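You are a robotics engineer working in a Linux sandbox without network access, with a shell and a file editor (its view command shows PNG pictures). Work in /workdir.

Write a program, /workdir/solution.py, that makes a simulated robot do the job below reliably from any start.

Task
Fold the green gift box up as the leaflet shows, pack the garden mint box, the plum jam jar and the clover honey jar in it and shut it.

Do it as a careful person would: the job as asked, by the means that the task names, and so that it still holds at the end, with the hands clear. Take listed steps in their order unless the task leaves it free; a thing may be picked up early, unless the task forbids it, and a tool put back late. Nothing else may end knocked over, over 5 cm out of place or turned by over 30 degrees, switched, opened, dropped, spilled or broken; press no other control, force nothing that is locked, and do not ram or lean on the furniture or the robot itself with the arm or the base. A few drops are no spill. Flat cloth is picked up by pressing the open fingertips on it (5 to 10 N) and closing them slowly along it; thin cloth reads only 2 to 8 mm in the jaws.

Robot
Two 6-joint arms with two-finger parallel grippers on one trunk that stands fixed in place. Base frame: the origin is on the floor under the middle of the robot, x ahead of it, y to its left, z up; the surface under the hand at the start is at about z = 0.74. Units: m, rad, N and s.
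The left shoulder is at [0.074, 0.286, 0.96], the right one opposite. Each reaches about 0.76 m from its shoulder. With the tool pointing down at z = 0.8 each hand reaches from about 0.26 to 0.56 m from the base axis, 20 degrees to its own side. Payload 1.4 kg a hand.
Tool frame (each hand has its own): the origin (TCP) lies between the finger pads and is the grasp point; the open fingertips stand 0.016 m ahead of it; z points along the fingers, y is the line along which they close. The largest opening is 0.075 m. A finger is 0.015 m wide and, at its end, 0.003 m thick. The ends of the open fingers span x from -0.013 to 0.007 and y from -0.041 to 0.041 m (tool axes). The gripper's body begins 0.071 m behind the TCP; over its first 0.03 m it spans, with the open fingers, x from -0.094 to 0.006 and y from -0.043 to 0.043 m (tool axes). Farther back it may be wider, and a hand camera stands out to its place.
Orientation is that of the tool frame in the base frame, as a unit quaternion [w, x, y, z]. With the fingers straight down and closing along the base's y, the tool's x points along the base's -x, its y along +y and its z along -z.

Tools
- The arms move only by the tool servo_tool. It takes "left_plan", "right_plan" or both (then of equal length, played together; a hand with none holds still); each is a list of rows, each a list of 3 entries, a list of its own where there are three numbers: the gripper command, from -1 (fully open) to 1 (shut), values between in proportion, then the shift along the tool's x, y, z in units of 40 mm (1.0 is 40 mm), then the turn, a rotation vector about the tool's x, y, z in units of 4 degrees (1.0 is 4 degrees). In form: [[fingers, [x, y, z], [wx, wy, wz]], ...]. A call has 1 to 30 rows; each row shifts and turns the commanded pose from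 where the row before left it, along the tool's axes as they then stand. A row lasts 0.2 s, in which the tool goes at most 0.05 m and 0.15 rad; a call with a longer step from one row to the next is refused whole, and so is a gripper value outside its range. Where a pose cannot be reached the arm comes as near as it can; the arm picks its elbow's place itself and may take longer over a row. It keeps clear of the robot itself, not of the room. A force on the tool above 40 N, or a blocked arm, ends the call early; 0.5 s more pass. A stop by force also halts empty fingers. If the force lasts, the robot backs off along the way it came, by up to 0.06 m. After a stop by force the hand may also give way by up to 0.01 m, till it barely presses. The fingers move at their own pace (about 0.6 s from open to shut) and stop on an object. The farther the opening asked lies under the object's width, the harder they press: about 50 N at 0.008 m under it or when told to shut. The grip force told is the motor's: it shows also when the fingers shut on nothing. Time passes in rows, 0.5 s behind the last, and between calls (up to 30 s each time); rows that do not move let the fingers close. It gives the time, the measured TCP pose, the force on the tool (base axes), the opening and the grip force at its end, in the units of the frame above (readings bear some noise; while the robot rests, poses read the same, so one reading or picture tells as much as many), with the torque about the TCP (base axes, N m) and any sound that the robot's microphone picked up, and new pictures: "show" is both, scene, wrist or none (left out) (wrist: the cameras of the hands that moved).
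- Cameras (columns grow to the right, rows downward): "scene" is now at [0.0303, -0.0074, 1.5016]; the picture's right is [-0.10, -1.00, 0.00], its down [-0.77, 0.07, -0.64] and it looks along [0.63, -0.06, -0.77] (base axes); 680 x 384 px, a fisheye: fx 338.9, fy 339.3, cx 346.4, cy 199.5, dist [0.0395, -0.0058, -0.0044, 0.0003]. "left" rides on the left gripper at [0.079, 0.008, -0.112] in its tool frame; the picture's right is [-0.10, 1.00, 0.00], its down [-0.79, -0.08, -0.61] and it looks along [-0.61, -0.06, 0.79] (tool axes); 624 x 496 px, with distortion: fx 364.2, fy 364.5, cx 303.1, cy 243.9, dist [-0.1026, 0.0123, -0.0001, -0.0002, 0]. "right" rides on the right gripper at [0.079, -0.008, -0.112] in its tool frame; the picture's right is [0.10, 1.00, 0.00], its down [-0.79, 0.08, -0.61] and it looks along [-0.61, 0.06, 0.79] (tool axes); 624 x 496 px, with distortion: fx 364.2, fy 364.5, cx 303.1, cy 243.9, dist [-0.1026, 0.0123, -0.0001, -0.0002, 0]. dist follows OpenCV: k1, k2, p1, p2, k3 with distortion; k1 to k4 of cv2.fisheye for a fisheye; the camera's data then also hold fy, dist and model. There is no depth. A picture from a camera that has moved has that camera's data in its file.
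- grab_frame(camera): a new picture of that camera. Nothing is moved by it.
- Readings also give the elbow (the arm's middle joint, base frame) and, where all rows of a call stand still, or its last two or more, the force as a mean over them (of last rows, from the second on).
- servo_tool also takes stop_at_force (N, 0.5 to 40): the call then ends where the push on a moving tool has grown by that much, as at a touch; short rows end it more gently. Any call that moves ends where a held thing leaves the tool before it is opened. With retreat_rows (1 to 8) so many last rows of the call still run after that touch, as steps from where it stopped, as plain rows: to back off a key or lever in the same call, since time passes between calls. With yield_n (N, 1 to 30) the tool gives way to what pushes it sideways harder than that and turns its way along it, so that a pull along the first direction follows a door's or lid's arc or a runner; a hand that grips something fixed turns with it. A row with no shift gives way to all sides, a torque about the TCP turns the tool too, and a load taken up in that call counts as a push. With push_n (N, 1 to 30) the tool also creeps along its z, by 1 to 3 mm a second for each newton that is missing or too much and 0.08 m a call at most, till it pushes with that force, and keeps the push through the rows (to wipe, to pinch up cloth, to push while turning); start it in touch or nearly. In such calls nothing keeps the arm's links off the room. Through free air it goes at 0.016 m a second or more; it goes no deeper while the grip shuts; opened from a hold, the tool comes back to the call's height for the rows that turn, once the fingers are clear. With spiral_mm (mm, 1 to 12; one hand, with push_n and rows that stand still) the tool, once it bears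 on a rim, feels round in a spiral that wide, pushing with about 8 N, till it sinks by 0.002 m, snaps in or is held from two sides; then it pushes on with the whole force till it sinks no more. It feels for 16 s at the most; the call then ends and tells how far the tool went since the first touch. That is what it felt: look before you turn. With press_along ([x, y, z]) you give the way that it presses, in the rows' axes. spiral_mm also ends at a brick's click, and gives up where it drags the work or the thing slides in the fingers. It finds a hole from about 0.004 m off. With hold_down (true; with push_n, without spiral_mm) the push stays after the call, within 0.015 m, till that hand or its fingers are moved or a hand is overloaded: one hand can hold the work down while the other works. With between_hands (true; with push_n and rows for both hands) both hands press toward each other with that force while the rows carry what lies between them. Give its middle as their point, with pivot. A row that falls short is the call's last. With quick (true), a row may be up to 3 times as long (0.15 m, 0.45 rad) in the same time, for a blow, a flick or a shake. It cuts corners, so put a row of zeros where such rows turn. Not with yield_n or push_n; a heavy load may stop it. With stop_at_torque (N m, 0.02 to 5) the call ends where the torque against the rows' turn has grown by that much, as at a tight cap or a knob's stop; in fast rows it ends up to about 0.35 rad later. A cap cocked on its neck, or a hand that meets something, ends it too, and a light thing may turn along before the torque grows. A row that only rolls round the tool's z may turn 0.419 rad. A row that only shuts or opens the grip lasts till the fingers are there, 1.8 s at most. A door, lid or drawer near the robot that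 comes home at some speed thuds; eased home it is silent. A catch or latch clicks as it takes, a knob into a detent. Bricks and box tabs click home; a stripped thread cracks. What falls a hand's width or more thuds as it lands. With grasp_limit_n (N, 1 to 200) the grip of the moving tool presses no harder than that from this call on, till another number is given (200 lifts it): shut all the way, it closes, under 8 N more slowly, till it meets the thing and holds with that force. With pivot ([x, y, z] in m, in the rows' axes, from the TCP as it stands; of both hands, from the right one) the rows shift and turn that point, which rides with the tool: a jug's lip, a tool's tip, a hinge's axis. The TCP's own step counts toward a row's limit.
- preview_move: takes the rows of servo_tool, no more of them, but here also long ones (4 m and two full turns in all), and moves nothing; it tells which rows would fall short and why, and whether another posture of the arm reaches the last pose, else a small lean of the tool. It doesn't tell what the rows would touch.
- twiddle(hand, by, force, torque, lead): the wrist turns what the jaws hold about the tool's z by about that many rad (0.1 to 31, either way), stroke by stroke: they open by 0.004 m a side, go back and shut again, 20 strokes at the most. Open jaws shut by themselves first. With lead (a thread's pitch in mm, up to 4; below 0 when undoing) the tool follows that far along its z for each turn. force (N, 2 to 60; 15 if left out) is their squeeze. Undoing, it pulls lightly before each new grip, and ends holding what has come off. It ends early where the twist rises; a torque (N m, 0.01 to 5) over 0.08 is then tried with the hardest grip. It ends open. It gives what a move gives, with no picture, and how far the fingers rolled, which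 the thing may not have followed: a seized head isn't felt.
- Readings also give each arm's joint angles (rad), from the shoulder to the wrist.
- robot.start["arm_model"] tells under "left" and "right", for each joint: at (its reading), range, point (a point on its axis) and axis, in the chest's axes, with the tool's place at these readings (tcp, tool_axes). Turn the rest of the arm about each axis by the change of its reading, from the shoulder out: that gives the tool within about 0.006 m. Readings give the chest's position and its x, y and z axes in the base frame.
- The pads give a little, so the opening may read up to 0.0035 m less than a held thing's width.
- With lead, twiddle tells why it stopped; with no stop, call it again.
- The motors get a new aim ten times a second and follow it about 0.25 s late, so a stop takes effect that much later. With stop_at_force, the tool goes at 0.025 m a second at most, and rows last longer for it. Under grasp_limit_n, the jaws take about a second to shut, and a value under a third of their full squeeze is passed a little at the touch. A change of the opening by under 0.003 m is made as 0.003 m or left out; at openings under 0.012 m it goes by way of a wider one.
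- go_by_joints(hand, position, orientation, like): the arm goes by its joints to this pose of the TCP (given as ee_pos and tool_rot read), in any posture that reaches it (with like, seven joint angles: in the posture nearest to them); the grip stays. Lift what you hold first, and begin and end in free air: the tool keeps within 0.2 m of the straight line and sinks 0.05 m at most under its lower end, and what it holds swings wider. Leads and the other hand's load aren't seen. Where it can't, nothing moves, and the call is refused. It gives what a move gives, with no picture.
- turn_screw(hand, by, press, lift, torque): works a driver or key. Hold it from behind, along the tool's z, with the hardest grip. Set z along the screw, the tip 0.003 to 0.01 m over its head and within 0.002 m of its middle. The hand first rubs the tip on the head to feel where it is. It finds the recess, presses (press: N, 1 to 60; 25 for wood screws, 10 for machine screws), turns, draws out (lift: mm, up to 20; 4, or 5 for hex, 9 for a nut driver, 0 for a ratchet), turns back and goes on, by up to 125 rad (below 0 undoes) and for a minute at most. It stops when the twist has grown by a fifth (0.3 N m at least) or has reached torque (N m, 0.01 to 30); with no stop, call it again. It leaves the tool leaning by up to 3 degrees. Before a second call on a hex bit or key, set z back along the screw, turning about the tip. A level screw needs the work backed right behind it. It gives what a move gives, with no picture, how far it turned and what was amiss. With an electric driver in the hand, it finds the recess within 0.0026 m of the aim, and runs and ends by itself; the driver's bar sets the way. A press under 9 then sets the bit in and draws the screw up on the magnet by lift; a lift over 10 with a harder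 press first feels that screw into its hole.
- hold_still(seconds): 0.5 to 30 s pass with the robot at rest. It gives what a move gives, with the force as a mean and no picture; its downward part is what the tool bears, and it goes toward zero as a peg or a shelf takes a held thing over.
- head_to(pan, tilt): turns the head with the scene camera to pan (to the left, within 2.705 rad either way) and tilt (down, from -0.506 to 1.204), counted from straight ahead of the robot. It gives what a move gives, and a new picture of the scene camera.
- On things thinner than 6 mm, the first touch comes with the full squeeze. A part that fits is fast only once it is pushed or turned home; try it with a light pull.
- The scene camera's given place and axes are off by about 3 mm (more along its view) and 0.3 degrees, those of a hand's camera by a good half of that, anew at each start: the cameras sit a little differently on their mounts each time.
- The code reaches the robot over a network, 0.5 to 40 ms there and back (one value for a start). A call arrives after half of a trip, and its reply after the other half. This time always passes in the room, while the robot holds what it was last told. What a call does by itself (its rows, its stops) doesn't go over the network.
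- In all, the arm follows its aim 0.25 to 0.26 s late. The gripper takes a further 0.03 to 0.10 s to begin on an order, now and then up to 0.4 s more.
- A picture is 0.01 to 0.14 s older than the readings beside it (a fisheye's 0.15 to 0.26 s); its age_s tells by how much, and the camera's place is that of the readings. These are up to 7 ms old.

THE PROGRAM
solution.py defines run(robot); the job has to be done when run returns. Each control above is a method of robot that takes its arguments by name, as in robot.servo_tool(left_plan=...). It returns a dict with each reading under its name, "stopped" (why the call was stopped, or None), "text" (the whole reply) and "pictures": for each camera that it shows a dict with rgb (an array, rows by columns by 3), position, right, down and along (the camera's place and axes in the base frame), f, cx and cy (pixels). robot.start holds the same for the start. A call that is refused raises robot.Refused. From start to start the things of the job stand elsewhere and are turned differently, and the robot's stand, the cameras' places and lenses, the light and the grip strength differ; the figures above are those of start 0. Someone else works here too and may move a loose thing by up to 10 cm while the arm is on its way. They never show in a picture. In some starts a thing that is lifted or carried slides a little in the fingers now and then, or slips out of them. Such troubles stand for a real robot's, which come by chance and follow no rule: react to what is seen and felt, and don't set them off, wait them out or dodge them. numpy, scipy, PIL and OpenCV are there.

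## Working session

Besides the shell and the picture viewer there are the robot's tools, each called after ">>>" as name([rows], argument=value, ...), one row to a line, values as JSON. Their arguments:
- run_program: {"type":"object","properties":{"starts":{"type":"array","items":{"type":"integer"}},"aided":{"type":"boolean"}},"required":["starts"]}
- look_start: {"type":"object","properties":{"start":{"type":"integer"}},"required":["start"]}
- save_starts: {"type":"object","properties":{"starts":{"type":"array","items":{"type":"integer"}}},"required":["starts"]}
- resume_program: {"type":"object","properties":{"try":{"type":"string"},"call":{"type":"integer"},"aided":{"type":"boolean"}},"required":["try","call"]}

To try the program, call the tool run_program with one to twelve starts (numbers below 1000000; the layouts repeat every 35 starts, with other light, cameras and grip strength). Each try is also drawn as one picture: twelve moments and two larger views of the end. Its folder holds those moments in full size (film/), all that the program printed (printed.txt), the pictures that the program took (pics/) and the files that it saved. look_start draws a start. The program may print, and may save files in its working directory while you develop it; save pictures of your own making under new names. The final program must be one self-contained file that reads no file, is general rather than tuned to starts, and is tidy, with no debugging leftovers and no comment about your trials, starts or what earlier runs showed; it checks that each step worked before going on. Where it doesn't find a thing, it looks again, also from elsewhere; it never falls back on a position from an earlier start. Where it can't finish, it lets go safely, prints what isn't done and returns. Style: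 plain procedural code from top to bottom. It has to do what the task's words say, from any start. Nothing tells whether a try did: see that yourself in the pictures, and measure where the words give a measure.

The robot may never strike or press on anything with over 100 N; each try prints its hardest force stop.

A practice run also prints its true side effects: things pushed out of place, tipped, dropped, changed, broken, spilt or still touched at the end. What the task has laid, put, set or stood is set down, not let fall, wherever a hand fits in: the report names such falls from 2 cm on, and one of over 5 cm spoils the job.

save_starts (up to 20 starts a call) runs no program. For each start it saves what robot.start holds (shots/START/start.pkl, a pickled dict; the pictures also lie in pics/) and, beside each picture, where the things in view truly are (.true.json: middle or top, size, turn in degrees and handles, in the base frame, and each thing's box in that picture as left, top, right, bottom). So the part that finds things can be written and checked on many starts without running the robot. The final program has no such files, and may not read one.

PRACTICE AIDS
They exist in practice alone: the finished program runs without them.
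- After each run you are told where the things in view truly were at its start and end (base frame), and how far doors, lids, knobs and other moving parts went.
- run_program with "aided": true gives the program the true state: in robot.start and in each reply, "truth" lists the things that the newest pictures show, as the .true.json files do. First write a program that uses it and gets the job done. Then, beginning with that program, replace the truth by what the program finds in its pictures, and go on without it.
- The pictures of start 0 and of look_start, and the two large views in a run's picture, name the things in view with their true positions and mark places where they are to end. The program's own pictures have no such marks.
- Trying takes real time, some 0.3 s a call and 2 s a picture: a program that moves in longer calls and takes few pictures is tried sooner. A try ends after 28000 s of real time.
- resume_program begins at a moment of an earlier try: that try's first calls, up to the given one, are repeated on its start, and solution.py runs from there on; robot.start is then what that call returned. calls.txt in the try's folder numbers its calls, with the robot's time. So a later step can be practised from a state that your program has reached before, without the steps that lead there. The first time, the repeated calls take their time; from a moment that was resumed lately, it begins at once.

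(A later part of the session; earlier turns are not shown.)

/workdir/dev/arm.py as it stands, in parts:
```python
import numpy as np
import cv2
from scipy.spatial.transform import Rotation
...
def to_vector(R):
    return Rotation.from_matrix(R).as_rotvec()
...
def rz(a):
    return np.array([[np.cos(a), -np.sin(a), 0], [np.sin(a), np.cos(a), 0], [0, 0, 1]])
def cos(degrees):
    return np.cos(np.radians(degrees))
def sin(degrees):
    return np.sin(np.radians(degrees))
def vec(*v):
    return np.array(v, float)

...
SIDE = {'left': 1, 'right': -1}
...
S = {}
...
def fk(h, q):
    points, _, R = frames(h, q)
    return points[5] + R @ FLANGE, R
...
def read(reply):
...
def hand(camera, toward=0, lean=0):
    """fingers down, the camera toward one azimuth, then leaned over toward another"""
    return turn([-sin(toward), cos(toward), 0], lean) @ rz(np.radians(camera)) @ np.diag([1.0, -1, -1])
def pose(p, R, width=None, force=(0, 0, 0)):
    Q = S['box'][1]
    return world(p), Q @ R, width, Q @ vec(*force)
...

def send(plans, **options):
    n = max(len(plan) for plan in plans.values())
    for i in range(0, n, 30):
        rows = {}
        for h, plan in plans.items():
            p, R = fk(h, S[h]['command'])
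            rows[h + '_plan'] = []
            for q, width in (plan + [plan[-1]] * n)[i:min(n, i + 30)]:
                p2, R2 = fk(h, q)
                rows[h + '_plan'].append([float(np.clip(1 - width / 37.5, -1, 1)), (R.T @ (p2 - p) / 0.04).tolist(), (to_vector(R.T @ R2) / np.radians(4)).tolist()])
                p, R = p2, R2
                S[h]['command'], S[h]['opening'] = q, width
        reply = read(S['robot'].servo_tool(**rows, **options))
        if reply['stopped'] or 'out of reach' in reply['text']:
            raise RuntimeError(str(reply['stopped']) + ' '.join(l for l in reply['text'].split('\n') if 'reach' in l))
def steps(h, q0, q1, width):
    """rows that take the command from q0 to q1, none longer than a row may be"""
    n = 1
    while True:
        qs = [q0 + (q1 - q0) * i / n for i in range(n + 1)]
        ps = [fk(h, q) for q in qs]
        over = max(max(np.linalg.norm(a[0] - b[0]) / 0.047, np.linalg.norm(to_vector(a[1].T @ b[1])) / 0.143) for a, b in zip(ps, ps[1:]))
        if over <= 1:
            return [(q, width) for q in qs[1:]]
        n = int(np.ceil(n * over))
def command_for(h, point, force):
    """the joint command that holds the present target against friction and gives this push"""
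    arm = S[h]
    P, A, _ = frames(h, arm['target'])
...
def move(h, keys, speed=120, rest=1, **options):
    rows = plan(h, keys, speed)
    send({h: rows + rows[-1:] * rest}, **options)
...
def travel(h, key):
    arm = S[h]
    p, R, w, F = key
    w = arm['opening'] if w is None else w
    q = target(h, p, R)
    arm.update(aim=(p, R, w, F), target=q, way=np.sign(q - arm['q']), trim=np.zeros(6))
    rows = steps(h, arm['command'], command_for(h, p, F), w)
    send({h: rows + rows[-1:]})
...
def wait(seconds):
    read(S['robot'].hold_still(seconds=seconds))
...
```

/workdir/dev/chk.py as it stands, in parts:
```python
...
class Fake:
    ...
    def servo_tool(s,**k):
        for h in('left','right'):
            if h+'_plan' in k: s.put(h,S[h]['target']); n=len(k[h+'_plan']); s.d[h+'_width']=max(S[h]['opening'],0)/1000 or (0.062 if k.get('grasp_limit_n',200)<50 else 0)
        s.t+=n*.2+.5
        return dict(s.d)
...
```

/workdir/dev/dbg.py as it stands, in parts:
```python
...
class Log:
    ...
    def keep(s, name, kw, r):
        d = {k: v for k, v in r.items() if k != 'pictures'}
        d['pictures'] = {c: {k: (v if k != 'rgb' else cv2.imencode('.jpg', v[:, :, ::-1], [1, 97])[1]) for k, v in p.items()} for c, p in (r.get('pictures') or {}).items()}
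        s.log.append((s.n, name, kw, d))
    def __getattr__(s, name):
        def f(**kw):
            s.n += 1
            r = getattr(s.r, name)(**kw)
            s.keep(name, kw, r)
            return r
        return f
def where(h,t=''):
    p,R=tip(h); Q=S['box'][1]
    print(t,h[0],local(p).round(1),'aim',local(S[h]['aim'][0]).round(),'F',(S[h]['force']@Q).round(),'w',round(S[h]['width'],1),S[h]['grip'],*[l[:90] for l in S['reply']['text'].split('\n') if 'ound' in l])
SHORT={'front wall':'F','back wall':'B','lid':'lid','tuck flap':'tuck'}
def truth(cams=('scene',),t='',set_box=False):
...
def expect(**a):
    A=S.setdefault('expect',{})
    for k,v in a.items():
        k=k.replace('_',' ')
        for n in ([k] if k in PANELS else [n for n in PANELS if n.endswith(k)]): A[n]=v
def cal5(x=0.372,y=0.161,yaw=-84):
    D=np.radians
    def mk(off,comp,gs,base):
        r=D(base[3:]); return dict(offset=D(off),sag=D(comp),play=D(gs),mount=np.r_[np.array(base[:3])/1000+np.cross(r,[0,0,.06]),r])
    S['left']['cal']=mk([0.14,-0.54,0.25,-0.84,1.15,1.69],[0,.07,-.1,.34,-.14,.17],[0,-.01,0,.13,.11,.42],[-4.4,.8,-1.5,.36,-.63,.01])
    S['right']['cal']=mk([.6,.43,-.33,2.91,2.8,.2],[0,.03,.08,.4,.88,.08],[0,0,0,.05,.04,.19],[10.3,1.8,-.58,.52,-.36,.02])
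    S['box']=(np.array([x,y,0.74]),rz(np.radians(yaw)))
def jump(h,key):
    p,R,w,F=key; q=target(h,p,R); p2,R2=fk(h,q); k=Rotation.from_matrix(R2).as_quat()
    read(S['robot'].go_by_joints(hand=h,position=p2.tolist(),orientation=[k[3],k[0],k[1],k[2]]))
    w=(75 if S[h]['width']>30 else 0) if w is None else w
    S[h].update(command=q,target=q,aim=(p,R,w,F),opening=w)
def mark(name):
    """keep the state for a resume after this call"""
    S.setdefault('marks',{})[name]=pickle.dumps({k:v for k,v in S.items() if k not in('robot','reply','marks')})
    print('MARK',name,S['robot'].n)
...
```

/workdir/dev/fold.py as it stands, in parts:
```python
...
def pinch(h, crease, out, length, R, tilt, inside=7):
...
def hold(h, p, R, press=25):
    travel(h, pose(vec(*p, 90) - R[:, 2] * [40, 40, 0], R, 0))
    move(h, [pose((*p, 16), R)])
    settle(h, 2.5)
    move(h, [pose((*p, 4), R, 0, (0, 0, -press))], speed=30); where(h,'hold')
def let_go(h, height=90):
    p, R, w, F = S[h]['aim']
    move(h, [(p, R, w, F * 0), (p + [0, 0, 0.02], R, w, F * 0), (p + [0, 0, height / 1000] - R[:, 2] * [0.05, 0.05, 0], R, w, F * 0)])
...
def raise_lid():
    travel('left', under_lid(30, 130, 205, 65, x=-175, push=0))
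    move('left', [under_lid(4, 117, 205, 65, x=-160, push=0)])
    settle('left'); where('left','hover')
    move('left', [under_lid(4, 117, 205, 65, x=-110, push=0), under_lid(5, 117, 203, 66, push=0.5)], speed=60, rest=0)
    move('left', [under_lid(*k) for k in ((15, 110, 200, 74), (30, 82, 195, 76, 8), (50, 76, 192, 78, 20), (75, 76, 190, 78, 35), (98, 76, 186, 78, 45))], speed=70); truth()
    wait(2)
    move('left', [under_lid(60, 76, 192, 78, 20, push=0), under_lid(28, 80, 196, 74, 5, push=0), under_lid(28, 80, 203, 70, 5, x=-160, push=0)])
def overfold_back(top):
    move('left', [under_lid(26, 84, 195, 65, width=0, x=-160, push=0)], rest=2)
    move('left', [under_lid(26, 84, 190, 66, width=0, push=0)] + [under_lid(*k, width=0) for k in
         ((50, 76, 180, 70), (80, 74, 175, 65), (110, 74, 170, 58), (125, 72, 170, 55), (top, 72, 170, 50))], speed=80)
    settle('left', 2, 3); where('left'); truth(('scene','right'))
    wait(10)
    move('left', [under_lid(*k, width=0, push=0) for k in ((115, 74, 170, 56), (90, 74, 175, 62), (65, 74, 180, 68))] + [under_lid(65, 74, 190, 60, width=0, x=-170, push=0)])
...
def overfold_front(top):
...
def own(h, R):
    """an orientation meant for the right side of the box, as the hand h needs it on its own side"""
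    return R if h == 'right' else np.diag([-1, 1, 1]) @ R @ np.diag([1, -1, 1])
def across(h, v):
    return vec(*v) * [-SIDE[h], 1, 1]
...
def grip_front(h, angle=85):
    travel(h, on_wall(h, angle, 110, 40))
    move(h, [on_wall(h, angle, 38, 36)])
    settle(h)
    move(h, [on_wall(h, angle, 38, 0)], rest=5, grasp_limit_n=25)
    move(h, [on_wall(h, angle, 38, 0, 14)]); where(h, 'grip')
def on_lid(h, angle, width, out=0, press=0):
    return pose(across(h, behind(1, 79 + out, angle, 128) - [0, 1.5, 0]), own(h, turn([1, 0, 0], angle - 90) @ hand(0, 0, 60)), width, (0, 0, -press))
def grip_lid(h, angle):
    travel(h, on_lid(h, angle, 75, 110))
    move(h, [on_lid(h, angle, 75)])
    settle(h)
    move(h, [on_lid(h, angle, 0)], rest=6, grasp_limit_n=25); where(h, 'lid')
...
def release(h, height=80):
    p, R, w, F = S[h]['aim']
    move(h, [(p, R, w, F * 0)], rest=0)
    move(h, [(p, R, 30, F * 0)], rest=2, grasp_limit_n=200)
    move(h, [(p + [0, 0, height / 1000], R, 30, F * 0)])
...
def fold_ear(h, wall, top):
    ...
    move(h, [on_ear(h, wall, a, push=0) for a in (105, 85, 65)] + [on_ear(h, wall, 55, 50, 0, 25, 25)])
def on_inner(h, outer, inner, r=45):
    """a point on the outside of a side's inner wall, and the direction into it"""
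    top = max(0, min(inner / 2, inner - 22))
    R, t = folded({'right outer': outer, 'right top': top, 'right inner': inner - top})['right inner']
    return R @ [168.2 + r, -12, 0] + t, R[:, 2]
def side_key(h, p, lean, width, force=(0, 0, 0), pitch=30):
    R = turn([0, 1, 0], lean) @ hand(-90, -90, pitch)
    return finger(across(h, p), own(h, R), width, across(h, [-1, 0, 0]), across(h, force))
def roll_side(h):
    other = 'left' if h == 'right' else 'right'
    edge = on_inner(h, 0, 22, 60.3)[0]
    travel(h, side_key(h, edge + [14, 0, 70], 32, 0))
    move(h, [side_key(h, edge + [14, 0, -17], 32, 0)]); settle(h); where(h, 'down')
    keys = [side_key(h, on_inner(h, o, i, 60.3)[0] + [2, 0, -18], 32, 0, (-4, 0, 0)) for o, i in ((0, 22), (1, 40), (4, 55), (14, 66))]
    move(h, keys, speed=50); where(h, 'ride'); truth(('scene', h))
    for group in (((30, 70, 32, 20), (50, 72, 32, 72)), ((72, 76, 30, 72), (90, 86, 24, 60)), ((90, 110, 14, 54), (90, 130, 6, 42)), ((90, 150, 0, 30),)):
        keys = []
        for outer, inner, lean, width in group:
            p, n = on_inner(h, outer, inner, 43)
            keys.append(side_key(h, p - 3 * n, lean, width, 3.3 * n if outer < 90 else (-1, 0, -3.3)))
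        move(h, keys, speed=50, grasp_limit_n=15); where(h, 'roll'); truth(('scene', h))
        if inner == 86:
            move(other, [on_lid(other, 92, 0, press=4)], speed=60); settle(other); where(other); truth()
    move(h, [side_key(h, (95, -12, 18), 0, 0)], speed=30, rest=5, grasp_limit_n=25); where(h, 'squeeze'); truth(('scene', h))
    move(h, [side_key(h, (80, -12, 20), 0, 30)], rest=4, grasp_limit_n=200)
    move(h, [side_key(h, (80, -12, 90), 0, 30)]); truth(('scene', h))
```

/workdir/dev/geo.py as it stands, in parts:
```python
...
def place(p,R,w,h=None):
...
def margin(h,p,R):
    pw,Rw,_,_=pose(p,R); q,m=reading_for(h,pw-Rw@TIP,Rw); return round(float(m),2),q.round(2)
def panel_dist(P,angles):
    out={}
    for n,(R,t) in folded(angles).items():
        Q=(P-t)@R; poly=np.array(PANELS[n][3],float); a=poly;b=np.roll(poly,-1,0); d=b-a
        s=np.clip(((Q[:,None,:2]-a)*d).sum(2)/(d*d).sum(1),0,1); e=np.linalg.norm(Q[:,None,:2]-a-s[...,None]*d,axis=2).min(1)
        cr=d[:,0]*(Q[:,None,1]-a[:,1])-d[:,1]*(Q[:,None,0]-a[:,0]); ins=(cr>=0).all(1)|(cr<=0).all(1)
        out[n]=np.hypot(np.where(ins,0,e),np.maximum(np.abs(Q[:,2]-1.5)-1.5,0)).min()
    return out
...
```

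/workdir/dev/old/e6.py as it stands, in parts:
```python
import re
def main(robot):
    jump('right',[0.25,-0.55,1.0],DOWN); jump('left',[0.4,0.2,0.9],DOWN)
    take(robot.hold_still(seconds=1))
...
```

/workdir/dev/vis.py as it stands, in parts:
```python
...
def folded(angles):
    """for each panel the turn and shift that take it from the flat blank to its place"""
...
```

View /workdir/dev/t.jpg

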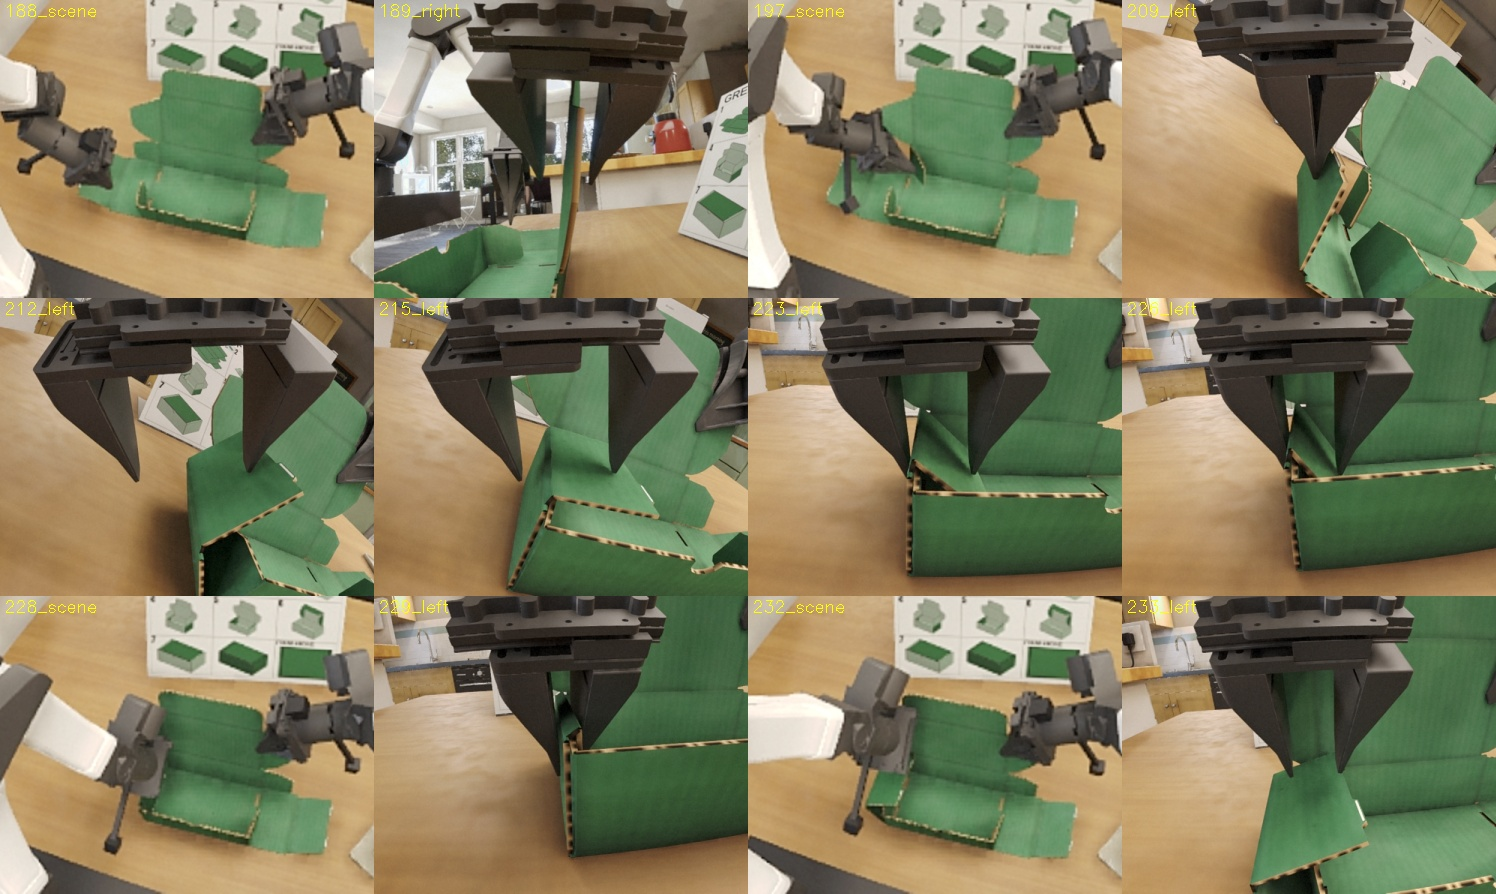

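```bash
cd /workdir/dev
cat > g7.py <<'EOF'
from geo import *
import itertools
S['box']=(np.array([0.38,0.17,0.74]),rz(np.radians(-86)))
def tipat(a,r,z):
    along, normal = vec(cos(a), -sin(a), 0), vec(sin(a), cos(a), 0)
    return vec(94.9,59,z)+along*r+normal*6
for h in ('right','left'):
  for a in (0,45,90,115,142):
    best=[]
    ang={'back':90,'front':86,h+' front ear':82,h+' back ear':a,h+' inner':22,'left wing':20,'right wing':-4}
    for cam in range(-140,31,20):
      for tw in range(-70,21,15):
        for lean in (30,38,46,52):
            R=own(h,hand(cam,tw,lean)); p=across(h,tipat(a,44,28))
            m,q=margin(h,p,R)
            if m<0.05: continue
            G=place(p,R,0,h); c=99; why=''
            for k,P in G.items():
                if k[0]=='f': P=P[(P-p)@R[:,2]<-22]
                d=panel_dist(P[::2],ang); d['table']=P[:,2].min()
                W=S['box'][0]+P@S['box'][1].T/1000
                if k!='arm': d['body']=(W[:,0].min()-0.19)*1000
                if k[0]=='f': d[h+' back ear']=d[h+' back ear']*3+8
                n=min(d,key=d.get)
                if d[n]<c: c,why=d[n],k+'/'+n
            best.append((round(c,1),cam,tw,lean,m,why))
    best.sort(reverse=True); print(h,a,best[:6])
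EOF
time python3 g7.py
```

```text
right 0 [(np.float64(28.6), -80, 20, 52, 0.15, 'plate/table'), (np.float64(27.0), -60, 20, 52, 0.19, 'f+/right back ear'), (np.float64(25.7), -80, 20, 46, 0.19, 'f+/right back ear'), (np.float64(24.7), -120, 20, 38, 0.52, 'f+/right back ear'), (np.float64(24.4), -80, 5, 52, 0.62, 'f+/right back ear'), (np.float64(24.0), -140, 20, 38, 0.61, 'f-/right back ear')]
right 45 [(np.float64(27.2), 20, -10, 52, 0.85, 'plate/right wing'), (np.float64(24.6), -100, -10, 46, 0.85, 'plate/right wing'), (np.float64(23.7), 0, -25, 52, 0.91, 'f+/right back ear'), (np.float64(23.6), 20, -25, 46, 0.92, 'f+/right back ear'), (np.float64(23.4), 20, -25, 52, 0.86, 'f+/right back ear'), (np.float64(23.2), -140, -25, 38, 0.61, 'f+/right back ear')]
right 90 [(np.float64(13.8), -120, -25, 52, 0.81, 'plate/right inner'), (np.float64(13.7), -120, -10, 46, 0.87, 'plate/right inner'), (np.float64(13.3), -120, -25, 46, 0.84, 'f+/right front ear'), (np.float64(12.7), -140, -10, 38, 0.56, 'plate/right wing'), (np.float64(12.1), 0, -10, 52, 0.89, 'f+/right front ear'), (np.float64(11.3), -140, -25, 38, 0.53, 'f-/right front ear')]
right 115 [(np.float64(9.8), -20, -70, 30, 1.21, 'f+/right front ear'), (np.float64(7.7), 20, -10, 30, 0.96, 'plate/right wing'), (np.float64(7.3), 0, -10, 38, 1.08, 'f+/right front ear'), (np.float64(7.1), -40, -70, 38, 1.23, 'f+/right front ear'), (np.float64(6.9), -20, -55, 30, 1.26, 'f+/right front ear'), (np.float64(6.7), 20, -10, 38, 0.97, 'f+/right front ear')]
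right 142 [(np.float64(18.9), 0, -70, 30, 1.14, 'plate/front'), (np.float64(17.5), 0, -55, 30, 1.2, 'f+/right front ear'), (np.float64(15.6), 0, -40, 30, 1.23, 'motor/tuck'), (np.float64(14.8), 20, -55, 30, 1.02, 'f+/right front ear'), (np.float64(14.3), -20, -55, 38, 1.26, 'plate/front'), (np.float64(14.1), 20, -70, 30, 1.04, 'plate/front')]
left 0 [(np.float64(25.3), -20, 20, 46, 0.11, 'f-/left back ear'), (np.float64(24.7), -120, 20, 38, 0.19, 'f+/left back ear'), (np.float64(24.4), -80, 5, 52, 0.24, 'f-/left back ear'), (np.float64(24.0), -140, 20, 38, 0.22, 'f+/left back ear'), (np.float64(23.7), -60, 20, 38, 0.21, 'f-/left back ear'), (np.float64(23.1), -40, 20, 38, 0.24, 'f-/left back ear')]
left 45 [(np.float64(24.1), -100, -10, 46, 0.76, 'plate/left wing'), (np.float64(23.2), -60, 20, 52, 0.06, 'plate/left inner'), (np.float64(22.9), -80, -25, 52, 0.65, 'plate/left inner'), (np.float64(22.6), -140, 20, 38, 0.36, 'cam/left wing'), (np.float64(21.7), -120, -40, 52, 0.71, 'f-/left back ear'), (np.float64(21.5), -100, 5, 46, 0.47, 'plate/left wing')]
left 90 [(np.float64(13.8), -120, -25, 52, 0.65, 'plate/left inner'), (np.float64(9.8), -120, -25, 46, 0.76, 'plate/left wing'), (np.float64(9.0), -100, -25, 52, 0.66, 'plate/left wing'), (np.float64(8.9), -140, -40, 52, 0.6, 'f+/left front ear'), (np.float64(8.2), -120, -40, 46, 0.64, 'f-/left front ear'), (np.float64(8.1), -100, -10, 52, 0.65, 'plate/left wing')]
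left 115 [(np.float64(9.8), -20, -70, 30, 0.54, 'f-/left front ear'), (np.float64(7.1), -40, -70, 38, 0.44, 'f+/left front ear'), (np.float64(5.5), -20, -70, 38, 0.4, 'f-/left front ear'), (np.float64(5.0), -40, -55, 38, 0.49, 'f+/left front ear'), (np.float64(3.8), -120, -25, 52, 0.67, 'plate/left wing'), (np.float64(3.6), 0, -70, 30, 0.49, 'f-/left front ear')]
left 142 [(np.float64(17.3), 0, -70, 30, 0.55, 'motor/tuck'), (np.float64(14.8), 20, -55, 30, 0.51, 'f-/left front ear'), (np.float64(14.1), 20, -70, 30, 0.49, 'plate/front'), (np.float64(11.9), -60, -70, 46, 0.38, 'plate/left wing'), (np.float64(11.2), -40, -55, 46, 0.41, 'plate/lid'), (np.float64(10.3), -20, -55, 38, 0.49, 'motor/tuck')]
real	1m3.792s
user	1m3.765s
sys	0m0.081s
```

```bash
cd /workdir/dev && python3 - <<'EOF'
s=open('fold.py').read()
a=s.index('def on_inner'); b=s.index('def side_key')
s=s[:a]+'''def on_inner(h, outer, inner, r=45):
    """a point on the outside of a side's inner wall, and the direction into it"""
    top = min(inner, 90)
    R, t = folded({'right outer': outer, 'right top': top, 'right inner': inner - top})['right inner']
    return R @ [168.2 + r, -12, 0] + t, R[:, 2]
'''+s[b:]
s=s.replace("""    move(h, [side_key(h, (80, -12, 20), 0, 30)], rest=4, grasp_limit_n=200)
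    move(h, [side_key(h, (80, -12, 90), 0, 30)]); truth(('scene', h))
""","")
s=s.replace("""print(t,h[0]""","""print(t,h[0]""")
open('fold.py','w').write(s)
s=open('dbg.py').read()
s=s.replace("""            s.keep(name, kw, r)
""","""            s.keep(name, kw, r)
            for l in r.get('text','').split('\\n'):
                if 'lick' in l or 'ound' in l or 'thud' in l: print('SOUND #%d'%s.n,l[:200])
""").replace(""",*[l[:90] for l in S['reply']['text'].split('\\n') if 'ound' in l])""",")")
open('dbg.py','w').write(s)
EOF
cat > e21.py <<'EOF'
def main(robot):
    cal5()
    jump('right',pose((280,-60,160),hand(-60,-30,20),0)); jump('left',pose((-40,-70,120),hand(-90),75)); wait(.5)
    pinch('left',(161.3,0),0,67.2,hand(-90,-90,0),50,3.8); truth(t='rel',set_box=True)
    pinch('left',(-35,-59),-90,62.6,hand(180),48,5); truth(t='rel',set_box=True)
    pinch('left',(-161.3,0),180,67.2,hand(-90),50,3.8); truth(t='rel',set_box=True)
    pinch('left',(-87.1,186),180,53.4,hand(-90,-90,15),46,5); truth(t='rel',set_box=True)
    mark('p')
    expect(front=21,top=22,left_wing=16)
    hold('right',(72,-25),hand(-120,-30,50))
    raise_lid(); truth(set_box=True); expect(back=40)
    overfold_back(141); expect(back=83,back_ear=-8,left_wing=22,right_wing=-10); let_go('right'); truth(set_box=True)
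    mark('b')
    hold("right",(82,16),hand(0,-20,39))
    overfold_front(145); truth(('scene','left'),set_box=True); expect(front=83)
    mark('f')
    expect(back=76,back_ear=0)
    grip_front('left')
    let_go('right'); truth(set_box=True)
    fold_ear('right',-1,142); truth(set_box=True); expect(right_front_ear=82)
    grip_front('right'); release('left'); truth(set_box=True)
    fold_ear('left',-1,142); truth(set_box=True); expect(left_front_ear=80)
    mark('g')
    release('right'); truth(set_box=True)
    travel('right',pose((230,-20,150),hand(0,0,40),75))
    grip_lid('right',80); move('right',[on_lid('right',76,0,press=6)]); truth(set_box=True); expect(left_wing=10)
    mark('h')
    fold_ear('left',1,135); truth(set_box=True); expect(left_back_ear=75)
    mark('e')
    roll_side('left')
    mark('r')
    move('left', [side_key('left', (84, -12, 20), 0, 24)], rest=4, grasp_limit_n=200); truth(('scene','left'))
EOF
./mk e21.py; head -14 ../runs/011_start5/calls.txt | cut -c1-150
```

```text
sim time 195
pinch:261<main hands 19
hold:266<main r.plate/right inner 6
overfold_back:292<main l.plate/left wing 0
overfold_back:296<main l.plate/left wing 0
let_go:269<main r.plate/right inner 6
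overfold_front:305<main hands 17
brace:301<overfold_front hands 17
overfold_front:307<main hands 15
fold_ear:361<main l.plate/left wing 2
travel:190<roll_side l.cam/BODY 176
travel:191<roll_side l.cam/BODY 178
roll_side:377<main l.cam/BODY 178
roll_side:379<main l.cam/BODY 179
1 1.1 s go_by_joints
2 2.0 s go_by_joints
3 3.1 s head_to
4 4.2 s hold_still
5 5.7 s servo_tool
6 6.8 s servo_tool
7 7.9 s servo_tool
8 9.9 s servo_tool
9 11.2 s servo_tool
10 11.2 s grab_frame
11 14.9 s servo_tool
12 18.1 s servo_tool
13 20.2 s servo_tool
14 21.7 s servo_tool
```

>>> resume_program(try="011_start5", call=10, aided=true)

```text
start 5: the program ran to its end; ended at 264 s after 157 calls; force stops 0; side effects: gift box lid is still touched; gift box right dust is still touched; picture: runs/034_start5/film.png
truly, at the start (base frame, m): green gift box middle [0.359, 0.138, 0.741], turned -82.0 degrees; garden mint box middle [0.359, -0.195, 0.758], turned 62.0 degrees; green gift box inside top [0.363, 0.138, 0.743], turned -82.0 degrees; plum jam jar middle [0.505, -0.274, 0.764], turned 62.0 degrees; clover honey jar middle [0.432, -0.234, 0.764], turned 62.0 degrees; green gift box front wall middle [0.27, 0.125, 0.741], turned to 0.0 degrees (shut 90.0, open 0.0); green gift box right front ear middle [0.288, 0.005, 0.741], turned to -0.0 degrees (shut 90.0, open 0.0); green gift box right outer wall middle [0.378, 0.009, 0.741], turned to -0.0 degrees (shut 90.0, open 0.0); green gift box right wall top middle [0.383, -0.026, 0.741], turned to 0.0 degrees (shut 90.0, open 0.0); green gift box back wall middle [0.449, 0.151, 0.741], turned to -0.0 degrees (shut 90.0, open 0.0); preserves tray middle [0.43, -0.233, 0.745], turned 62.0 degrees; green gift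 box right back ear middle [0.465, 0.03, 0.741], turned to 0.0 degrees (shut 90.0, open 0.0); green gift box right inner wall middle [0.388, -0.06, 0.741], turned to 0.0 degrees (shut 90.0, open 0.0); green gift box left front ear middle [0.253, 0.245, 0.741], turned to -0.0 degrees (shut 90.0, open 0.0); green gift box left outer wall middle [0.34, 0.266, 0.741], turned to -0.0 degrees (shut 90.0, open 0.0); green gift box left back ear middle [0.43, 0.27, 0.741], turned to 0.0 degrees (shut 90.0, open 0.0)
truly, at the end (base frame, m): green gift box middle [0.358, 0.153, 0.742], turned -78.0 degrees; garden mint box middle [0.359, -0.195, 0.758], turned 62.0 degrees; green gift box inside top [0.362, 0.154, 0.744], turned -78.0 degrees; clover honey jar middle [0.432, -0.234, 0.764], turned 62.0 degrees; green gift box right lid wing middle [0.474, 0.065, 0.858], turned to 9.3 degrees (shut 90.0, open 0.0); green gift box right back ear middle [0.453, 0.049, 0.77], turned to -5.9 degrees (shut 90.0, open 0.0); green gift box left inner wall middle [0.319, 0.346, 0.753], turned to 22.1 degrees (shut 90.0, open 0.0); green gift box lid middle [0.456, 0.174, 0.856], turned to 0.9 degrees (shut 90.0, open 0.0); green gift box left wall top middle [0.325, 0.315, 0.742], turned to -0.3 degrees (shut 90.0, open 0.0); green gift box back wall middle [0.427, 0.167, 0.772], turned to 70.0 degrees (shut 90.0, open 0.0); green gift box right outer wall middle [0.384, 0.026, 0.743], turned to 0.7 degrees (shut 90.0, open 0.0); green gift box right front ear middle [0.341, 0.05, 0.776], turned to 83.9 degrees (shut 90.0, open 0.0); green gift box left outer wall middle [0.332, 0.281, 0.742], turned to 0.4 degrees (shut 90.0, open 0.0); green gift box tuck flap middle [0.483, 0.18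, 0.936], turned to 0.1 degrees (shut 90.0, open 0.0); green gift box right wall top middle [0.391, -0.008, 0.744], turned to -1.2 degrees (shut 90.0, open 0.0); green gift box left front ear middle [0.302, 0.243, 0.775], turned to 80.7 degrees (shut 90.0, open 0.0)
truly, parts that move: green gift box front wall turns from 90 (shut) to 0 (open) degrees: 0 at the start, 0 to 138.6 on the way, 82.8 at the end; green gift box right front ear turns from 90 (shut) to 0 (open) degrees: -0 at the start, -7.8 to 155.6 on the way, 83.9 at the end; green gift box right outer wall turns from 90 (shut) to 0 (open) degrees: -0 at the start, -2.7 to 1.7 on the way, 0.7 at the end; green gift box right wall top turns from 90 (shut) to 0 (open) degrees: 0 at the start, -6.1 to 0.6 on the way, -1.2 at the end; green gift box back wall turns from 90 (shut) to 0 (open) degrees: -0 at the start, -0.2 to 142.8 on the way, 70 at the end; green gift box right back ear turns from 90 (shut) to 0 (open) degrees: 0 at the start, -17.9 to 0 on the way, -5.9 at the end; green gift box right inner wall turns from 90 (shut) to 0 (open) degrees: 0 at the start, 0 to 54.1 on the way, 18.2 at the end; green gift box left front ear turns from 90 (shut) to 0 (open) degrees: -0 at the start, -7.8 to 154.1 on the way, 80.7 at the end
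Traceback (most recent call last):
  File "solution.py", line 451, in run
    try: main(robot)
         ~~~~^^^^^^^
  File "solution.py", line 484, in main
    roll_side('left')
    ~~~~~~~~~^^^^^^^^
  File "solution.py", line 377, in roll_side
    move(h, [side_key(h, edge + [14, 0, -17], 32, 0)]); settle(h); where(h, 'down')
    ~~~~^^^^^^^^^^^^^^^^^^^^^^^^^^^^^^^^^^^^^^^^^^^^^^
  File "solution.py", line 179, in move
    send({h: rows + rows[-1:] * rest}, **options)
    ~~~~^^^^^^^^^^^^^^^^^^^^^^^^^^^^^^^^^^^^^^^^^
  File "solution.py", line 133, in send
    raise RuntimeError(str(reply['stopped']) + ' '.join(l for l in reply['text'].split('\n') if 'reach' in l))
RuntimeError: Noneleft hand out of reach, approached as far as the arm can: row 1 (row 1: the arm would meet the robot's body; short by 0.003 m and 0.0 rad)
```

```bash
cd /workdir/dev && ./pr 034 | cut -c1-170
```

```text
== /workdir/runs/034_start5
hover l [200.6 3.3 13.7] aim [195. 0. 12.] F [-2. -1. 1.] w 75.0 0.1
press l [194.3 -0. -1.3] aim [195. 0. 1.] F [-1. 2. 21.] w 74.8 0.1
squeeze l [193.7 1.9 0.4] aim [193. 0. 1.] F [5. 3. 14.] w 70.0 13.9
tilt l [181.5 2.5 23.] aim [179. -0. 30.] F [1. -1. 18.] w 55.6 0.7
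 T rel #15 ([0.371, 0.175, 0.742], -85.0, 0) riw=18 rwt=-1
hover l [-34.8 -91.2 11.5] aim [-35. -91. 12.] F [-1. -1. 1.] w 74.8 0.0
press l [-38.3 -97.9 0.7] aim [-35. -91. 1.] F [-1. -3. 23.] w 74.8 0.1
squeeze l [-37.8 -96. 0.9] aim [-35. -91. 1.] F [-0. -1. 13.] w 60.2 11.0
tilt l [-37. -82. 26.1] aim [-35. -81. 26.] F [0. -2. 14.] w 59.4 6.9
 T rel #27 ([0.367, 0.174, 0.742], -85.0, 0) F=22 riw=18
hover l [-194.7 -0.1 11.5] aim [-195. -0. 12.] F [-0. 1. 1.] w 75.0 0.0
press l [-196.2 -2. 2.1] aim [-195. -0. 1.] F [3. -0. 19.] w 74.8 0.1
squeeze l [-196.3 -0.6 2.3] aim [-194. 0. 1.] F [-3. 0. 14.] w 68.0 13.2
tilt l [-183.5 -3.7 26.3] aim [-181. 0. 29.] F [-5. 1. 14.] w 56.4 11.6
 T rel #36 ([0.367, 0.167, 0.742], -83.0, 0) F=22 liw=22 riw=18 rwt=-1
hover l [-113.9 184.7 12.5] aim [-115. 186. 14.] F [0. 3. -2.] w 65.0 0.1
press l [-115.6 180.2 1.8] aim [-115. 186. 3.] F [1. -2. 22.] w 64.8 0.1
squeeze l [-115.4 180.2 1.8] aim [-112. 186. 3.] F [-2. -3. 17.] w 56.0 9.9
tilt l [-105.1 181.1 22.1] aim [-101. 186. 25.] F [-3. -0. 18.] w 48.8 6.6
 T rel #48 ([0.364, 0.165, 0.742], -84.0, 0) liw=22 llw=14 riw=18 rwt=-1
MARK p 48
hold r [76.9 -31.3 -7.1] aim [72. -25. 4.] F [8. -4. 26.] w 0.0 37.2
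hover l [-148.4 189.6 42.2] aim [-149. 189. 42.] F [2. -3. 1.] w 75.0 0.0
 T #59 ([0.363, 0.169, 0.741], -83.0, 0) B=93 F=22 lid=3 llw=20 riw=18 rwt=-1
 T #62 ([0.363, 0.169, 0.741], -83.0, 0) B=42 F=22 liw=22 llw=18 riw=18 rwt=-1
 l [-65.6 11.3 47.8] aim [-67. 11. 48.] F [-3. 6. 8.] w 0.0 41.1
 T #69 ([0.365, 0.169, 0.741], -84.0, 0) B=142 F=22 lbe=-14 llw=19 rbe=-14 riw=18 rlw=-24 rwt=-1
 T #73 ([0.365, 0.169, 0.741], -84.0, 0) F=22 lbe=-6 liw=22 llw=19 rbe=-6 riw=18 rlw=-12 rwt=-1
MARK b 73
hold r [90.5 5.6 -7.4] aim [82. 16. 4.] F [7. -5. 32.] w 0.0 37.5
80 l [13. -47.3 60.3] aim [19. -39. 67.] F [-0. -3. -3.] w 60.6 1.6
 l [15.9 -3.2 43.4] aim [19. 2. 48.] F [-2. -6. 3.] w 44.8 2.3
 T #92 ([0.37, 0.172, 0.741], -87.0, 0) B=83 F=139 lbe=-6 llw=19 rbe=-6 rfe=-8 riw=18 rlw=-12 rwt=-1
 T #97 ([0.371, 0.172, 0.741], -87.0, 0) B=83 F=82 lbe=-6 lfe=-1 llw=19 rbe=-6 rfe=-1 riw=18 rlw=-12 rwt=-1
MARK f 97
grip l [-59.9 -62.6 37.3] aim [-58. -62. 39.] F [-1. -0. 12.] w 2.8 28.2
 T #103 ([0.371, 0.172, 0.742], -87.0, 0) B=83 F=85 lbe=-6 liw=22 rbe=-6 rfe=-1 riw=18 rlw=-12 rwt=-1
 r [64. -32.6 28.] aim [65. -31. 28.] F [0. 1. 1.] w 0.0 37.5
 T #110 ([0.374, 0.175, 0.742], -85.0, 0) B=82 F=84 lbe=-6 liw=22 llw=18 rbe=-6 rfe=148 riw=18 rlw=-12 rwt=-1
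 T #113 ([0.374, 0.175, 0.742], -85.0, 0) B=82 F=84 lbe=-6 liw=22 llw=18 rbe=-6 rfe=84 riw=18 rlw=-12 rwt=-1
grip r [57.8 -64.4 35.6] aim [58. -62. 39.] F [-0. -0. 11.] w 2.8 27.4
 T #122 ([0.374, 0.175, 0.742], -85.0, 0) B=82 F=84 lbe=-6 lfe=-1 llw=18 rbe=-6 rfe=84 riw=18 rlw=-12 rwt=-1
 l [-65.8 -32. 28.2] aim [-65. -31. 28.] F [1. -0. -1.] w 0.0 41.5
 T #129 ([0.374, 0.175, 0.741], -85.0, 0) B=82 F=85 lbe=-6 lfe=143 liw=22 llw=18 rbe=-6 rfe=84 riw=18 rwt=-1
 T #132 ([0.374, 0.175, 0.741], -85.0, 0) B=82 F=85 lbe=-6 lfe=81 liw=22 llw=18 rbe=-6 rfe=84 riw=18 rlw=-12
MARK g 132
 T #136 ([0.374, 0.176, 0.741], -85.0, 0) B=82 F=83 lbe=-6 lfe=81 liw=22 llw=18 rbe=-6 rfe=84 rlw=-12
lid r [78.7 83.3 130.1] aim [79. 81. 127.] F [-0. 0. -1.] w 38.0 0.1
 T #145 ([0.374, 0.177, 0.742], -85.0, 0) B=77 lbe=-6 lfe=81 liw=22 llw=18 rbe=-6 rfe=84 rlw=-7
MARK h 145
 l [-72.1 36. 33.1] aim [-69. 32. 33.] F [-5. 1. 1.] w 0.0 41.2
 T #152 ([0.351, 0.145, 0.745], -73.0, 2) B=70 lbe=40 lfe=81 lid=2 liw=22 llw=17 rbe=-6 rfe=84 rlw=15 row=2
 T #155 ([0.356, 0.151, 0.742], -77.0, 0) B=70 lbe=19 lid=1 liw=22 llw=16 rbe=-6 rfe=84 rlw=11 row=1
MARK e 155
Traceback (most recent call last):
 File "solution.py", line 451, in run
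 try: main(robot)
 ~~~~^^^^^^^
 File "solution.py", line 484, in main
 roll_side('left')
 ~~~~~~~~~^^^^^^^^
 File "solution.py", line 377, in roll_side
 move(h, [side_key(h, edge + [14, 0, -17], 32, 0)]); settle(h); where(h, 'down')
 ~~~~^^^^^^^^^^^^^^^^^^^^^^^^^^^^^^^^^^^^^^^^^^^^^^
 File "solution.py", line 179, in move
 send({h: rows + rows[-1:] * rest}, **options)
 ~~~~^^^^^^^^^^^^^^^^^^^^^^^^^^^^^^^^^^^^^^^^^
 File "solution.py", line 133, in send
 raise RuntimeError(str(reply['stopped']) + ' '.join(l for l in reply['text'].split('\n') if 'reach' in l))
RuntimeError: Noneleft hand out of reach, approached as far as the arm can: row 1 (row 1: the arm would meet the robot's body; short by 0.003 m and 0.0 rad)
```

```bash
cd /workdir/dev
python3 - <<'EOF'
s=open('fold.py').read()
s=s.replace("top = min(inner, 90)","top = max(0, min(inner / 2, inner - 22))")
s=s.replace("""    move(h, [side_key(h, (95, -12, 18), 0, 0)], speed=30, rest=5, grasp_limit_n=25); where(h, 'squeeze'); truth(('scene', h))
""","")
open('fold.py','w').write(s)
EOF
cat > e22.py <<'EOF'
def main(robot):
    h='left'
    roll_side(h)
    mark('q')
    move(h,[side_key(h,(86,2,26),0,18,pitch=40),side_key(h,(88,15,22),0,14,pitch=48)],speed=30); where(h,'in'); truth(('scene',h))
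    for f in (8,16,24,32):
        move(h,[side_key(h,(88,15,14),0,14,(0,0,-f),pitch=48)],speed=30,rest=2); where(h,'press'); truth(('scene',))
    truth((h,))
    move(h,[side_key(h,(88,15,14),0,0,(0,0,-30),pitch=48)],rest=4,grasp_limit_n=12); where(h,'squeeze'); truth(('scene',))
    mark('r')
    move(h,[side_key(h,(86,15,25),0,18,pitch=48)],rest=4,grasp_limit_n=200); where(h,'up'); truth(('scene',))
    move(h,[side_key(h,(80,15,25),0,30,pitch=48)],rest=4); where(h,'open'); truth(('scene',h))
EOF
./mk e22.py 033 e
```

```text
sim time 28
travel:190<roll_side l.cam/BODY 184
main:460 l.plate/left front ear 6
main:462 l.plate/left front ear 6
resume 033_start5 169
```

>>> resume_program(try="033_start5", call=169, aided=true)

```text
start 5: the program ran to its end; ended at 282 s after 23 calls; force stops 0; side effects: gift box lid is still touched; gift box right dust is still touched; gift box left side is still touched; gift box left inner is still touched; picture: runs/035_start5/film.png
truly, at the start (base frame, m): green gift box middle [0.359, 0.138, 0.741], turned -82.0 degrees; garden mint box middle [0.359, -0.195, 0.758], turned 62.0 degrees; green gift box inside top [0.363, 0.138, 0.743], turned -82.0 degrees; plum jam jar middle [0.505, -0.274, 0.764], turned 62.0 degrees; clover honey jar middle [0.432, -0.234, 0.764], turned 62.0 degrees; green gift box front wall middle [0.27, 0.125, 0.741], turned to 0.0 degrees (shut 90.0, open 0.0); green gift box right front ear middle [0.288, 0.005, 0.741], turned to -0.0 degrees (shut 90.0, open 0.0); green gift box right outer wall middle [0.378, 0.009, 0.741], turned to -0.0 degrees (shut 90.0, open 0.0); green gift box right wall top middle [0.383, -0.026, 0.741], turned to 0.0 degrees (shut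 90.0, open 0.0); green gift box back wall middle [0.449, 0.151, 0.741], turned to -0.0 degrees (shut 90.0, open 0.0); preserves tray middle [0.43, -0.233, 0.745], turned 62.0 degrees; green gift box right back ear middle [0.465, 0.03, 0.741], turned to 0.0 degrees (shut 90.0, open 0.0); green gift box right inner wall middle [0.388, -0.06, 0.741], turned to 0.0 degrees (shut 90.0, open 0.0); green gift box left front ear middle [0.253, 0.245, 0.741], turned to -0.0 degrees (shut 90.0, open 0.0); green gift box left outer wall middle [0.34, 0.266, 0.741], turned to -0.0 degrees (shut 90.0, open 0.0); green gift box left back ear middle [0.43, 0.27, 0.741], turned to 0.0 degrees (shut 90.0, open 0.0)
truly, at the end (base frame, m): green gift box middle [0.37, 0.16, 0.742], turned -88.0 degrees; garden mint box middle [0.359, -0.195, 0.758], turned 62.0 degrees; green gift box inside top [0.374, 0.16, 0.743], turned -88.0 degrees; plum jam jar middle [0.505, -0.274, 0.764], turned 62.0 degrees; clover honey jar middle [0.432, -0.234, 0.764], turned 62.0 degrees; green gift box left inner wall middle [0.366, 0.239, 0.785], turned to 130.9 degrees (shut 90.0, open 0.0); green gift box right lid wing middle [0.435, 0.053, 0.863], turned to -3.2 degrees (shut 90.0, open 0.0); green gift box left front ear middle [0.328, 0.253, 0.776], turned to 89.9 degrees (shut 90.0, open 0.0); green gift box left outer wall middle [0.366, 0.258, 0.773], turned to 90.4 degrees (shut 90.0, open 0.0); green gift box left wall top middle [0.366, 0.257, 0.808], turned to 16.3 degrees (shut 90.0, open 0.0); green gift box left back ear middle [0.399, 0.256, 0.772], turned to 90.0 degrees (shut 90.0, open 0.0); green gift box lid middle [0.429, 0.163, 0.862], turned to 3.1 degrees (shut 90.0,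 open 0.0); green gift box front wall middle [0.306, 0.157, 0.773], turned to 80.6 degrees (shut 90.0, open 0.0); green gift box left lid wing middle [0.418, 0.272, 0.862], turned to 15.2 degrees (shut 90.0, open 0.0); green gift box right back ear middle [0.435, 0.041, 0.772], turned to -0.8 degrees (shut 90.0, open 0.0); green gift box back wall middle [0.43, 0.162, 0.774], turned to 88.4 degrees (shut 90.0, open 0.0)
truly, parts that move: green gift box front wall turns from 90 (shut) to 0 (open) degrees: 0 at the start, 0 to 85.6 on the way, 80.6 at the end; green gift box right front ear turns from 90 (shut) to 0 (open) degrees: -0 at the start, -0.7 to 155.9 on the way, 84.3 at the end; green gift box right outer wall turns from 90 (shut) to 0 (open) degrees: -0 at the start, -0 to 0.1 on the way, 0.1 at the end; green gift box right wall top turns from 90 (shut) to 0 (open) degrees: 0 at the start, -0.4 to 0 on the way, -0.4 at the end; green gift box back wall turns from 90 (shut) to 0 (open) degrees: -0 at the start, -0 to 88.4 on the way, 88.4 at the end; green gift box right back ear turns from 90 (shut) to 0 (open) degrees: 0 at the start, -0.8 to 0 on the way, -0.8 at the end; green gift box right inner wall turns from 90 (shut) to 0 (open) degrees: 0 at the start, 0 to 21.6 on the way, 21.6 at the end; green gift box left front ear turns from 90 (shut) to 0 (open) degrees: -0 at the start, -0.7 to 152.4 on the way, 89.9 at the end
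Traceback (most recent call last):
  File "solution.py", line 450, in run
    try: main(robot)
         ~~~~^^^^^^^
  File "solution.py", line 456, in main
    roll_side(h)
    ~~~~~~~~~^^^
  File "solution.py", line 385, in roll_side
    move(h, keys, speed=50, grasp_limit_n=15); where(h, 'roll'); truth(('scene', h))
    ~~~~^^^^^^^^^^^^^^^^^^^^^^^^^^^^^^^^^^^^^
  File "solution.py", line 179, in move
    send({h: rows + rows[-1:] * rest}, **options)
    ~~~~^^^^^^^^^^^^^^^^^^^^^^^^^^^^^^^^^^^^^^^^^
  File "solution.py", line 133, in send
    raise RuntimeError(str(reply['stopped']) + ' '.join(l for l in reply['text'].split('\n') if 'reach' in l))
RuntimeError: stopped in row 3 (left hand): the held thing left the tool; the commanded pose is now the measured one
```

```bash
cd /workdir/dev && ./pr 035 | cut -c1-170
```

```text
== /workdir/runs/035_start5
down l [-241. -5.5 9.2] aim [-241. -6. 9.] F [2. -1. 0.] w 0.0 41.4
ride l [-171. -9. 67.9] aim [-180. -6. 66.] F [-4. 1. -1.] w 0.0 41.5
 T #8 ([0.372, 0.162, 0.742], -86.0, 0) B=73 lbe=77 lfe=81 liw=50 llw=21 low=19 lwt=12 rbe=-1 rfe=84 rlw=-2
roll l [-145. -9.3 81.1] aim [-153. -6. 79.] F [-4. 0. 1.] w 72.4 0.0
 T #11 ([0.372, 0.162, 0.742], -86.0, 0) B=73 lbe=77 lfe=82 liw=51 llw=21 low=58 lwt=11 rbe=-1 rfe=84 rlw=-2
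roll l [-79.5 -9.7 65.2] aim [-80. -6. 68.] F [-2. 0. 2.] w 60.6 0.1
 T #14 ([0.372, 0.162, 0.742], -86.0, 0) B=73 F=81 lbe=94 lfe=99 liw=71 llw=21 low=92 lwt=15 rbe=-1 rlw=-2
 r [81. 54.7 127.8] aim [79. 55. 129.] F [2. 2. 0.] w 2.4 27.4
 T #19 ([0.371, 0.159, 0.742], -88.0, 0) F=81 lbe=90 lfe=90 lid=4 liw=73 llw=14 low=90 lwt=13 rbe=-1 rlw=-3
roll l [-75.8 -8.3 42.6] aim [-77. -6. 45.] F [-1. -2. 1.] w 40.0 1.2
 T #22 ([0.37, 0.16, 0.742], -88.0, 0) B=88 F=81 lbe=90 lfe=90 lid=3 liw=119 llw=15 low=90 lwt=11 rbe=-1 rlw=-3
Traceback (most recent call last):
 File "solution.py", line 450, in run
 try: main(robot)
 ~~~~^^^^^^^
 File "solution.py", line 456, in main
 roll_side(h)
 ~~~~~~~~~^^^
 File "solution.py", line 385, in roll_side
 move(h, keys, speed=50, grasp_limit_n=15); where(h, 'roll'); truth(('scene', h))
 ~~~~^^^^^^^^^^^^^^^^^^^^^^^^^^^^^^^^^^^^^
 File "solution.py", line 179, in move
 send({h: rows + rows[-1:] * rest}, **options)
 ~~~~^^^^^^^^^^^^^^^^^^^^^^^^^^^^^^^^^^^^^^^^^
 File "solution.py", line 133, in send
 raise RuntimeError(str(reply['stopped']) + ' '.join(l for l in reply['text'].split('\n') if 'reach' in l))
RuntimeError: stopped in row 3 (left hand): the held thing left the tool; the commanded pose is now the measured one
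```

```bash
cd /workdir/dev && python3 - <<'EOF'
s=open('arm.py').read()
a=s.index('def send('); b=s.index('def steps(')
s=s[:a]+'''def send(plans, **options):
    """plays the rows (joint command and opening) of one hand or both"""
    n = max(len(rows) for rows in plans.values())
    plans = {h: rows + rows[-1:] * (n - len(rows)) for h, rows in plans.items()}
    last = {h: (S[h]['command'], S[h]['opening']) for h in SIDE}
    call = {}
    for h, rows in plans.items():
        p, R = fk(h, S[h]['command'])
        call[h + '_plan'] = []
        for q, width in rows[:30]:
            p2, R2 = fk(h, q)
            call[h + '_plan'].append([float(np.clip(1 - width / 37.5, -1, 1)), (R.T @ (p2 - p) / 0.04).tolist(), (to_vector(R.T @ R2) / np.radians(4)).tolist()])
            p, R = p2, R2
            S[h]['command'], S[h]['opening'] = q, width
    reply = read(S['robot'].servo_tool(**call, **options))
    if reply['stopped'] or 'out of reach' in reply['text']:
        for h in SIDE:
            S[h]['command'] = S[h]['q']
        if 'left the tool' not in str(reply['stopped']):
            raise RuntimeError(str(reply['stopped']) + ' '.join(l for l in reply['text'].split('\\n') if 'reach' in l))
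        print('LEFT THE TOOL', reply['stopped'][:30])
        done = min(n - 1, int(re.search(r'row (\\d+)', reply['stopped']).group(1)))
        rest = {h: plans[h][done:] if h in plans else [last[h]] for h in SIDE}
        send({h: steps(h, S[h]['q'], *rest[h][0]) + rest[h][1:] for h in SIDE})
    elif n > 30:
        send({h: rows[30:] for h, rows in plans.items()}, **options)
'''+s[b:]
s=s.replace("import numpy as np\n","import re\nimport numpy as np\n",1)
open('arm.py','w').write(s)
s=open('e22.py').read()
s=s.replace("    mark('q')\n","    where('right'); mark('q')\n")
open('e22.py','w').write(s)
EOF
./mk e22.py 033 e
```

```text
sim time 28
travel:202<roll_side l.cam/BODY 184
main:472 l.plate/left front ear 6
main:474 l.plate/left front ear 6
resume 033_start5 169
```

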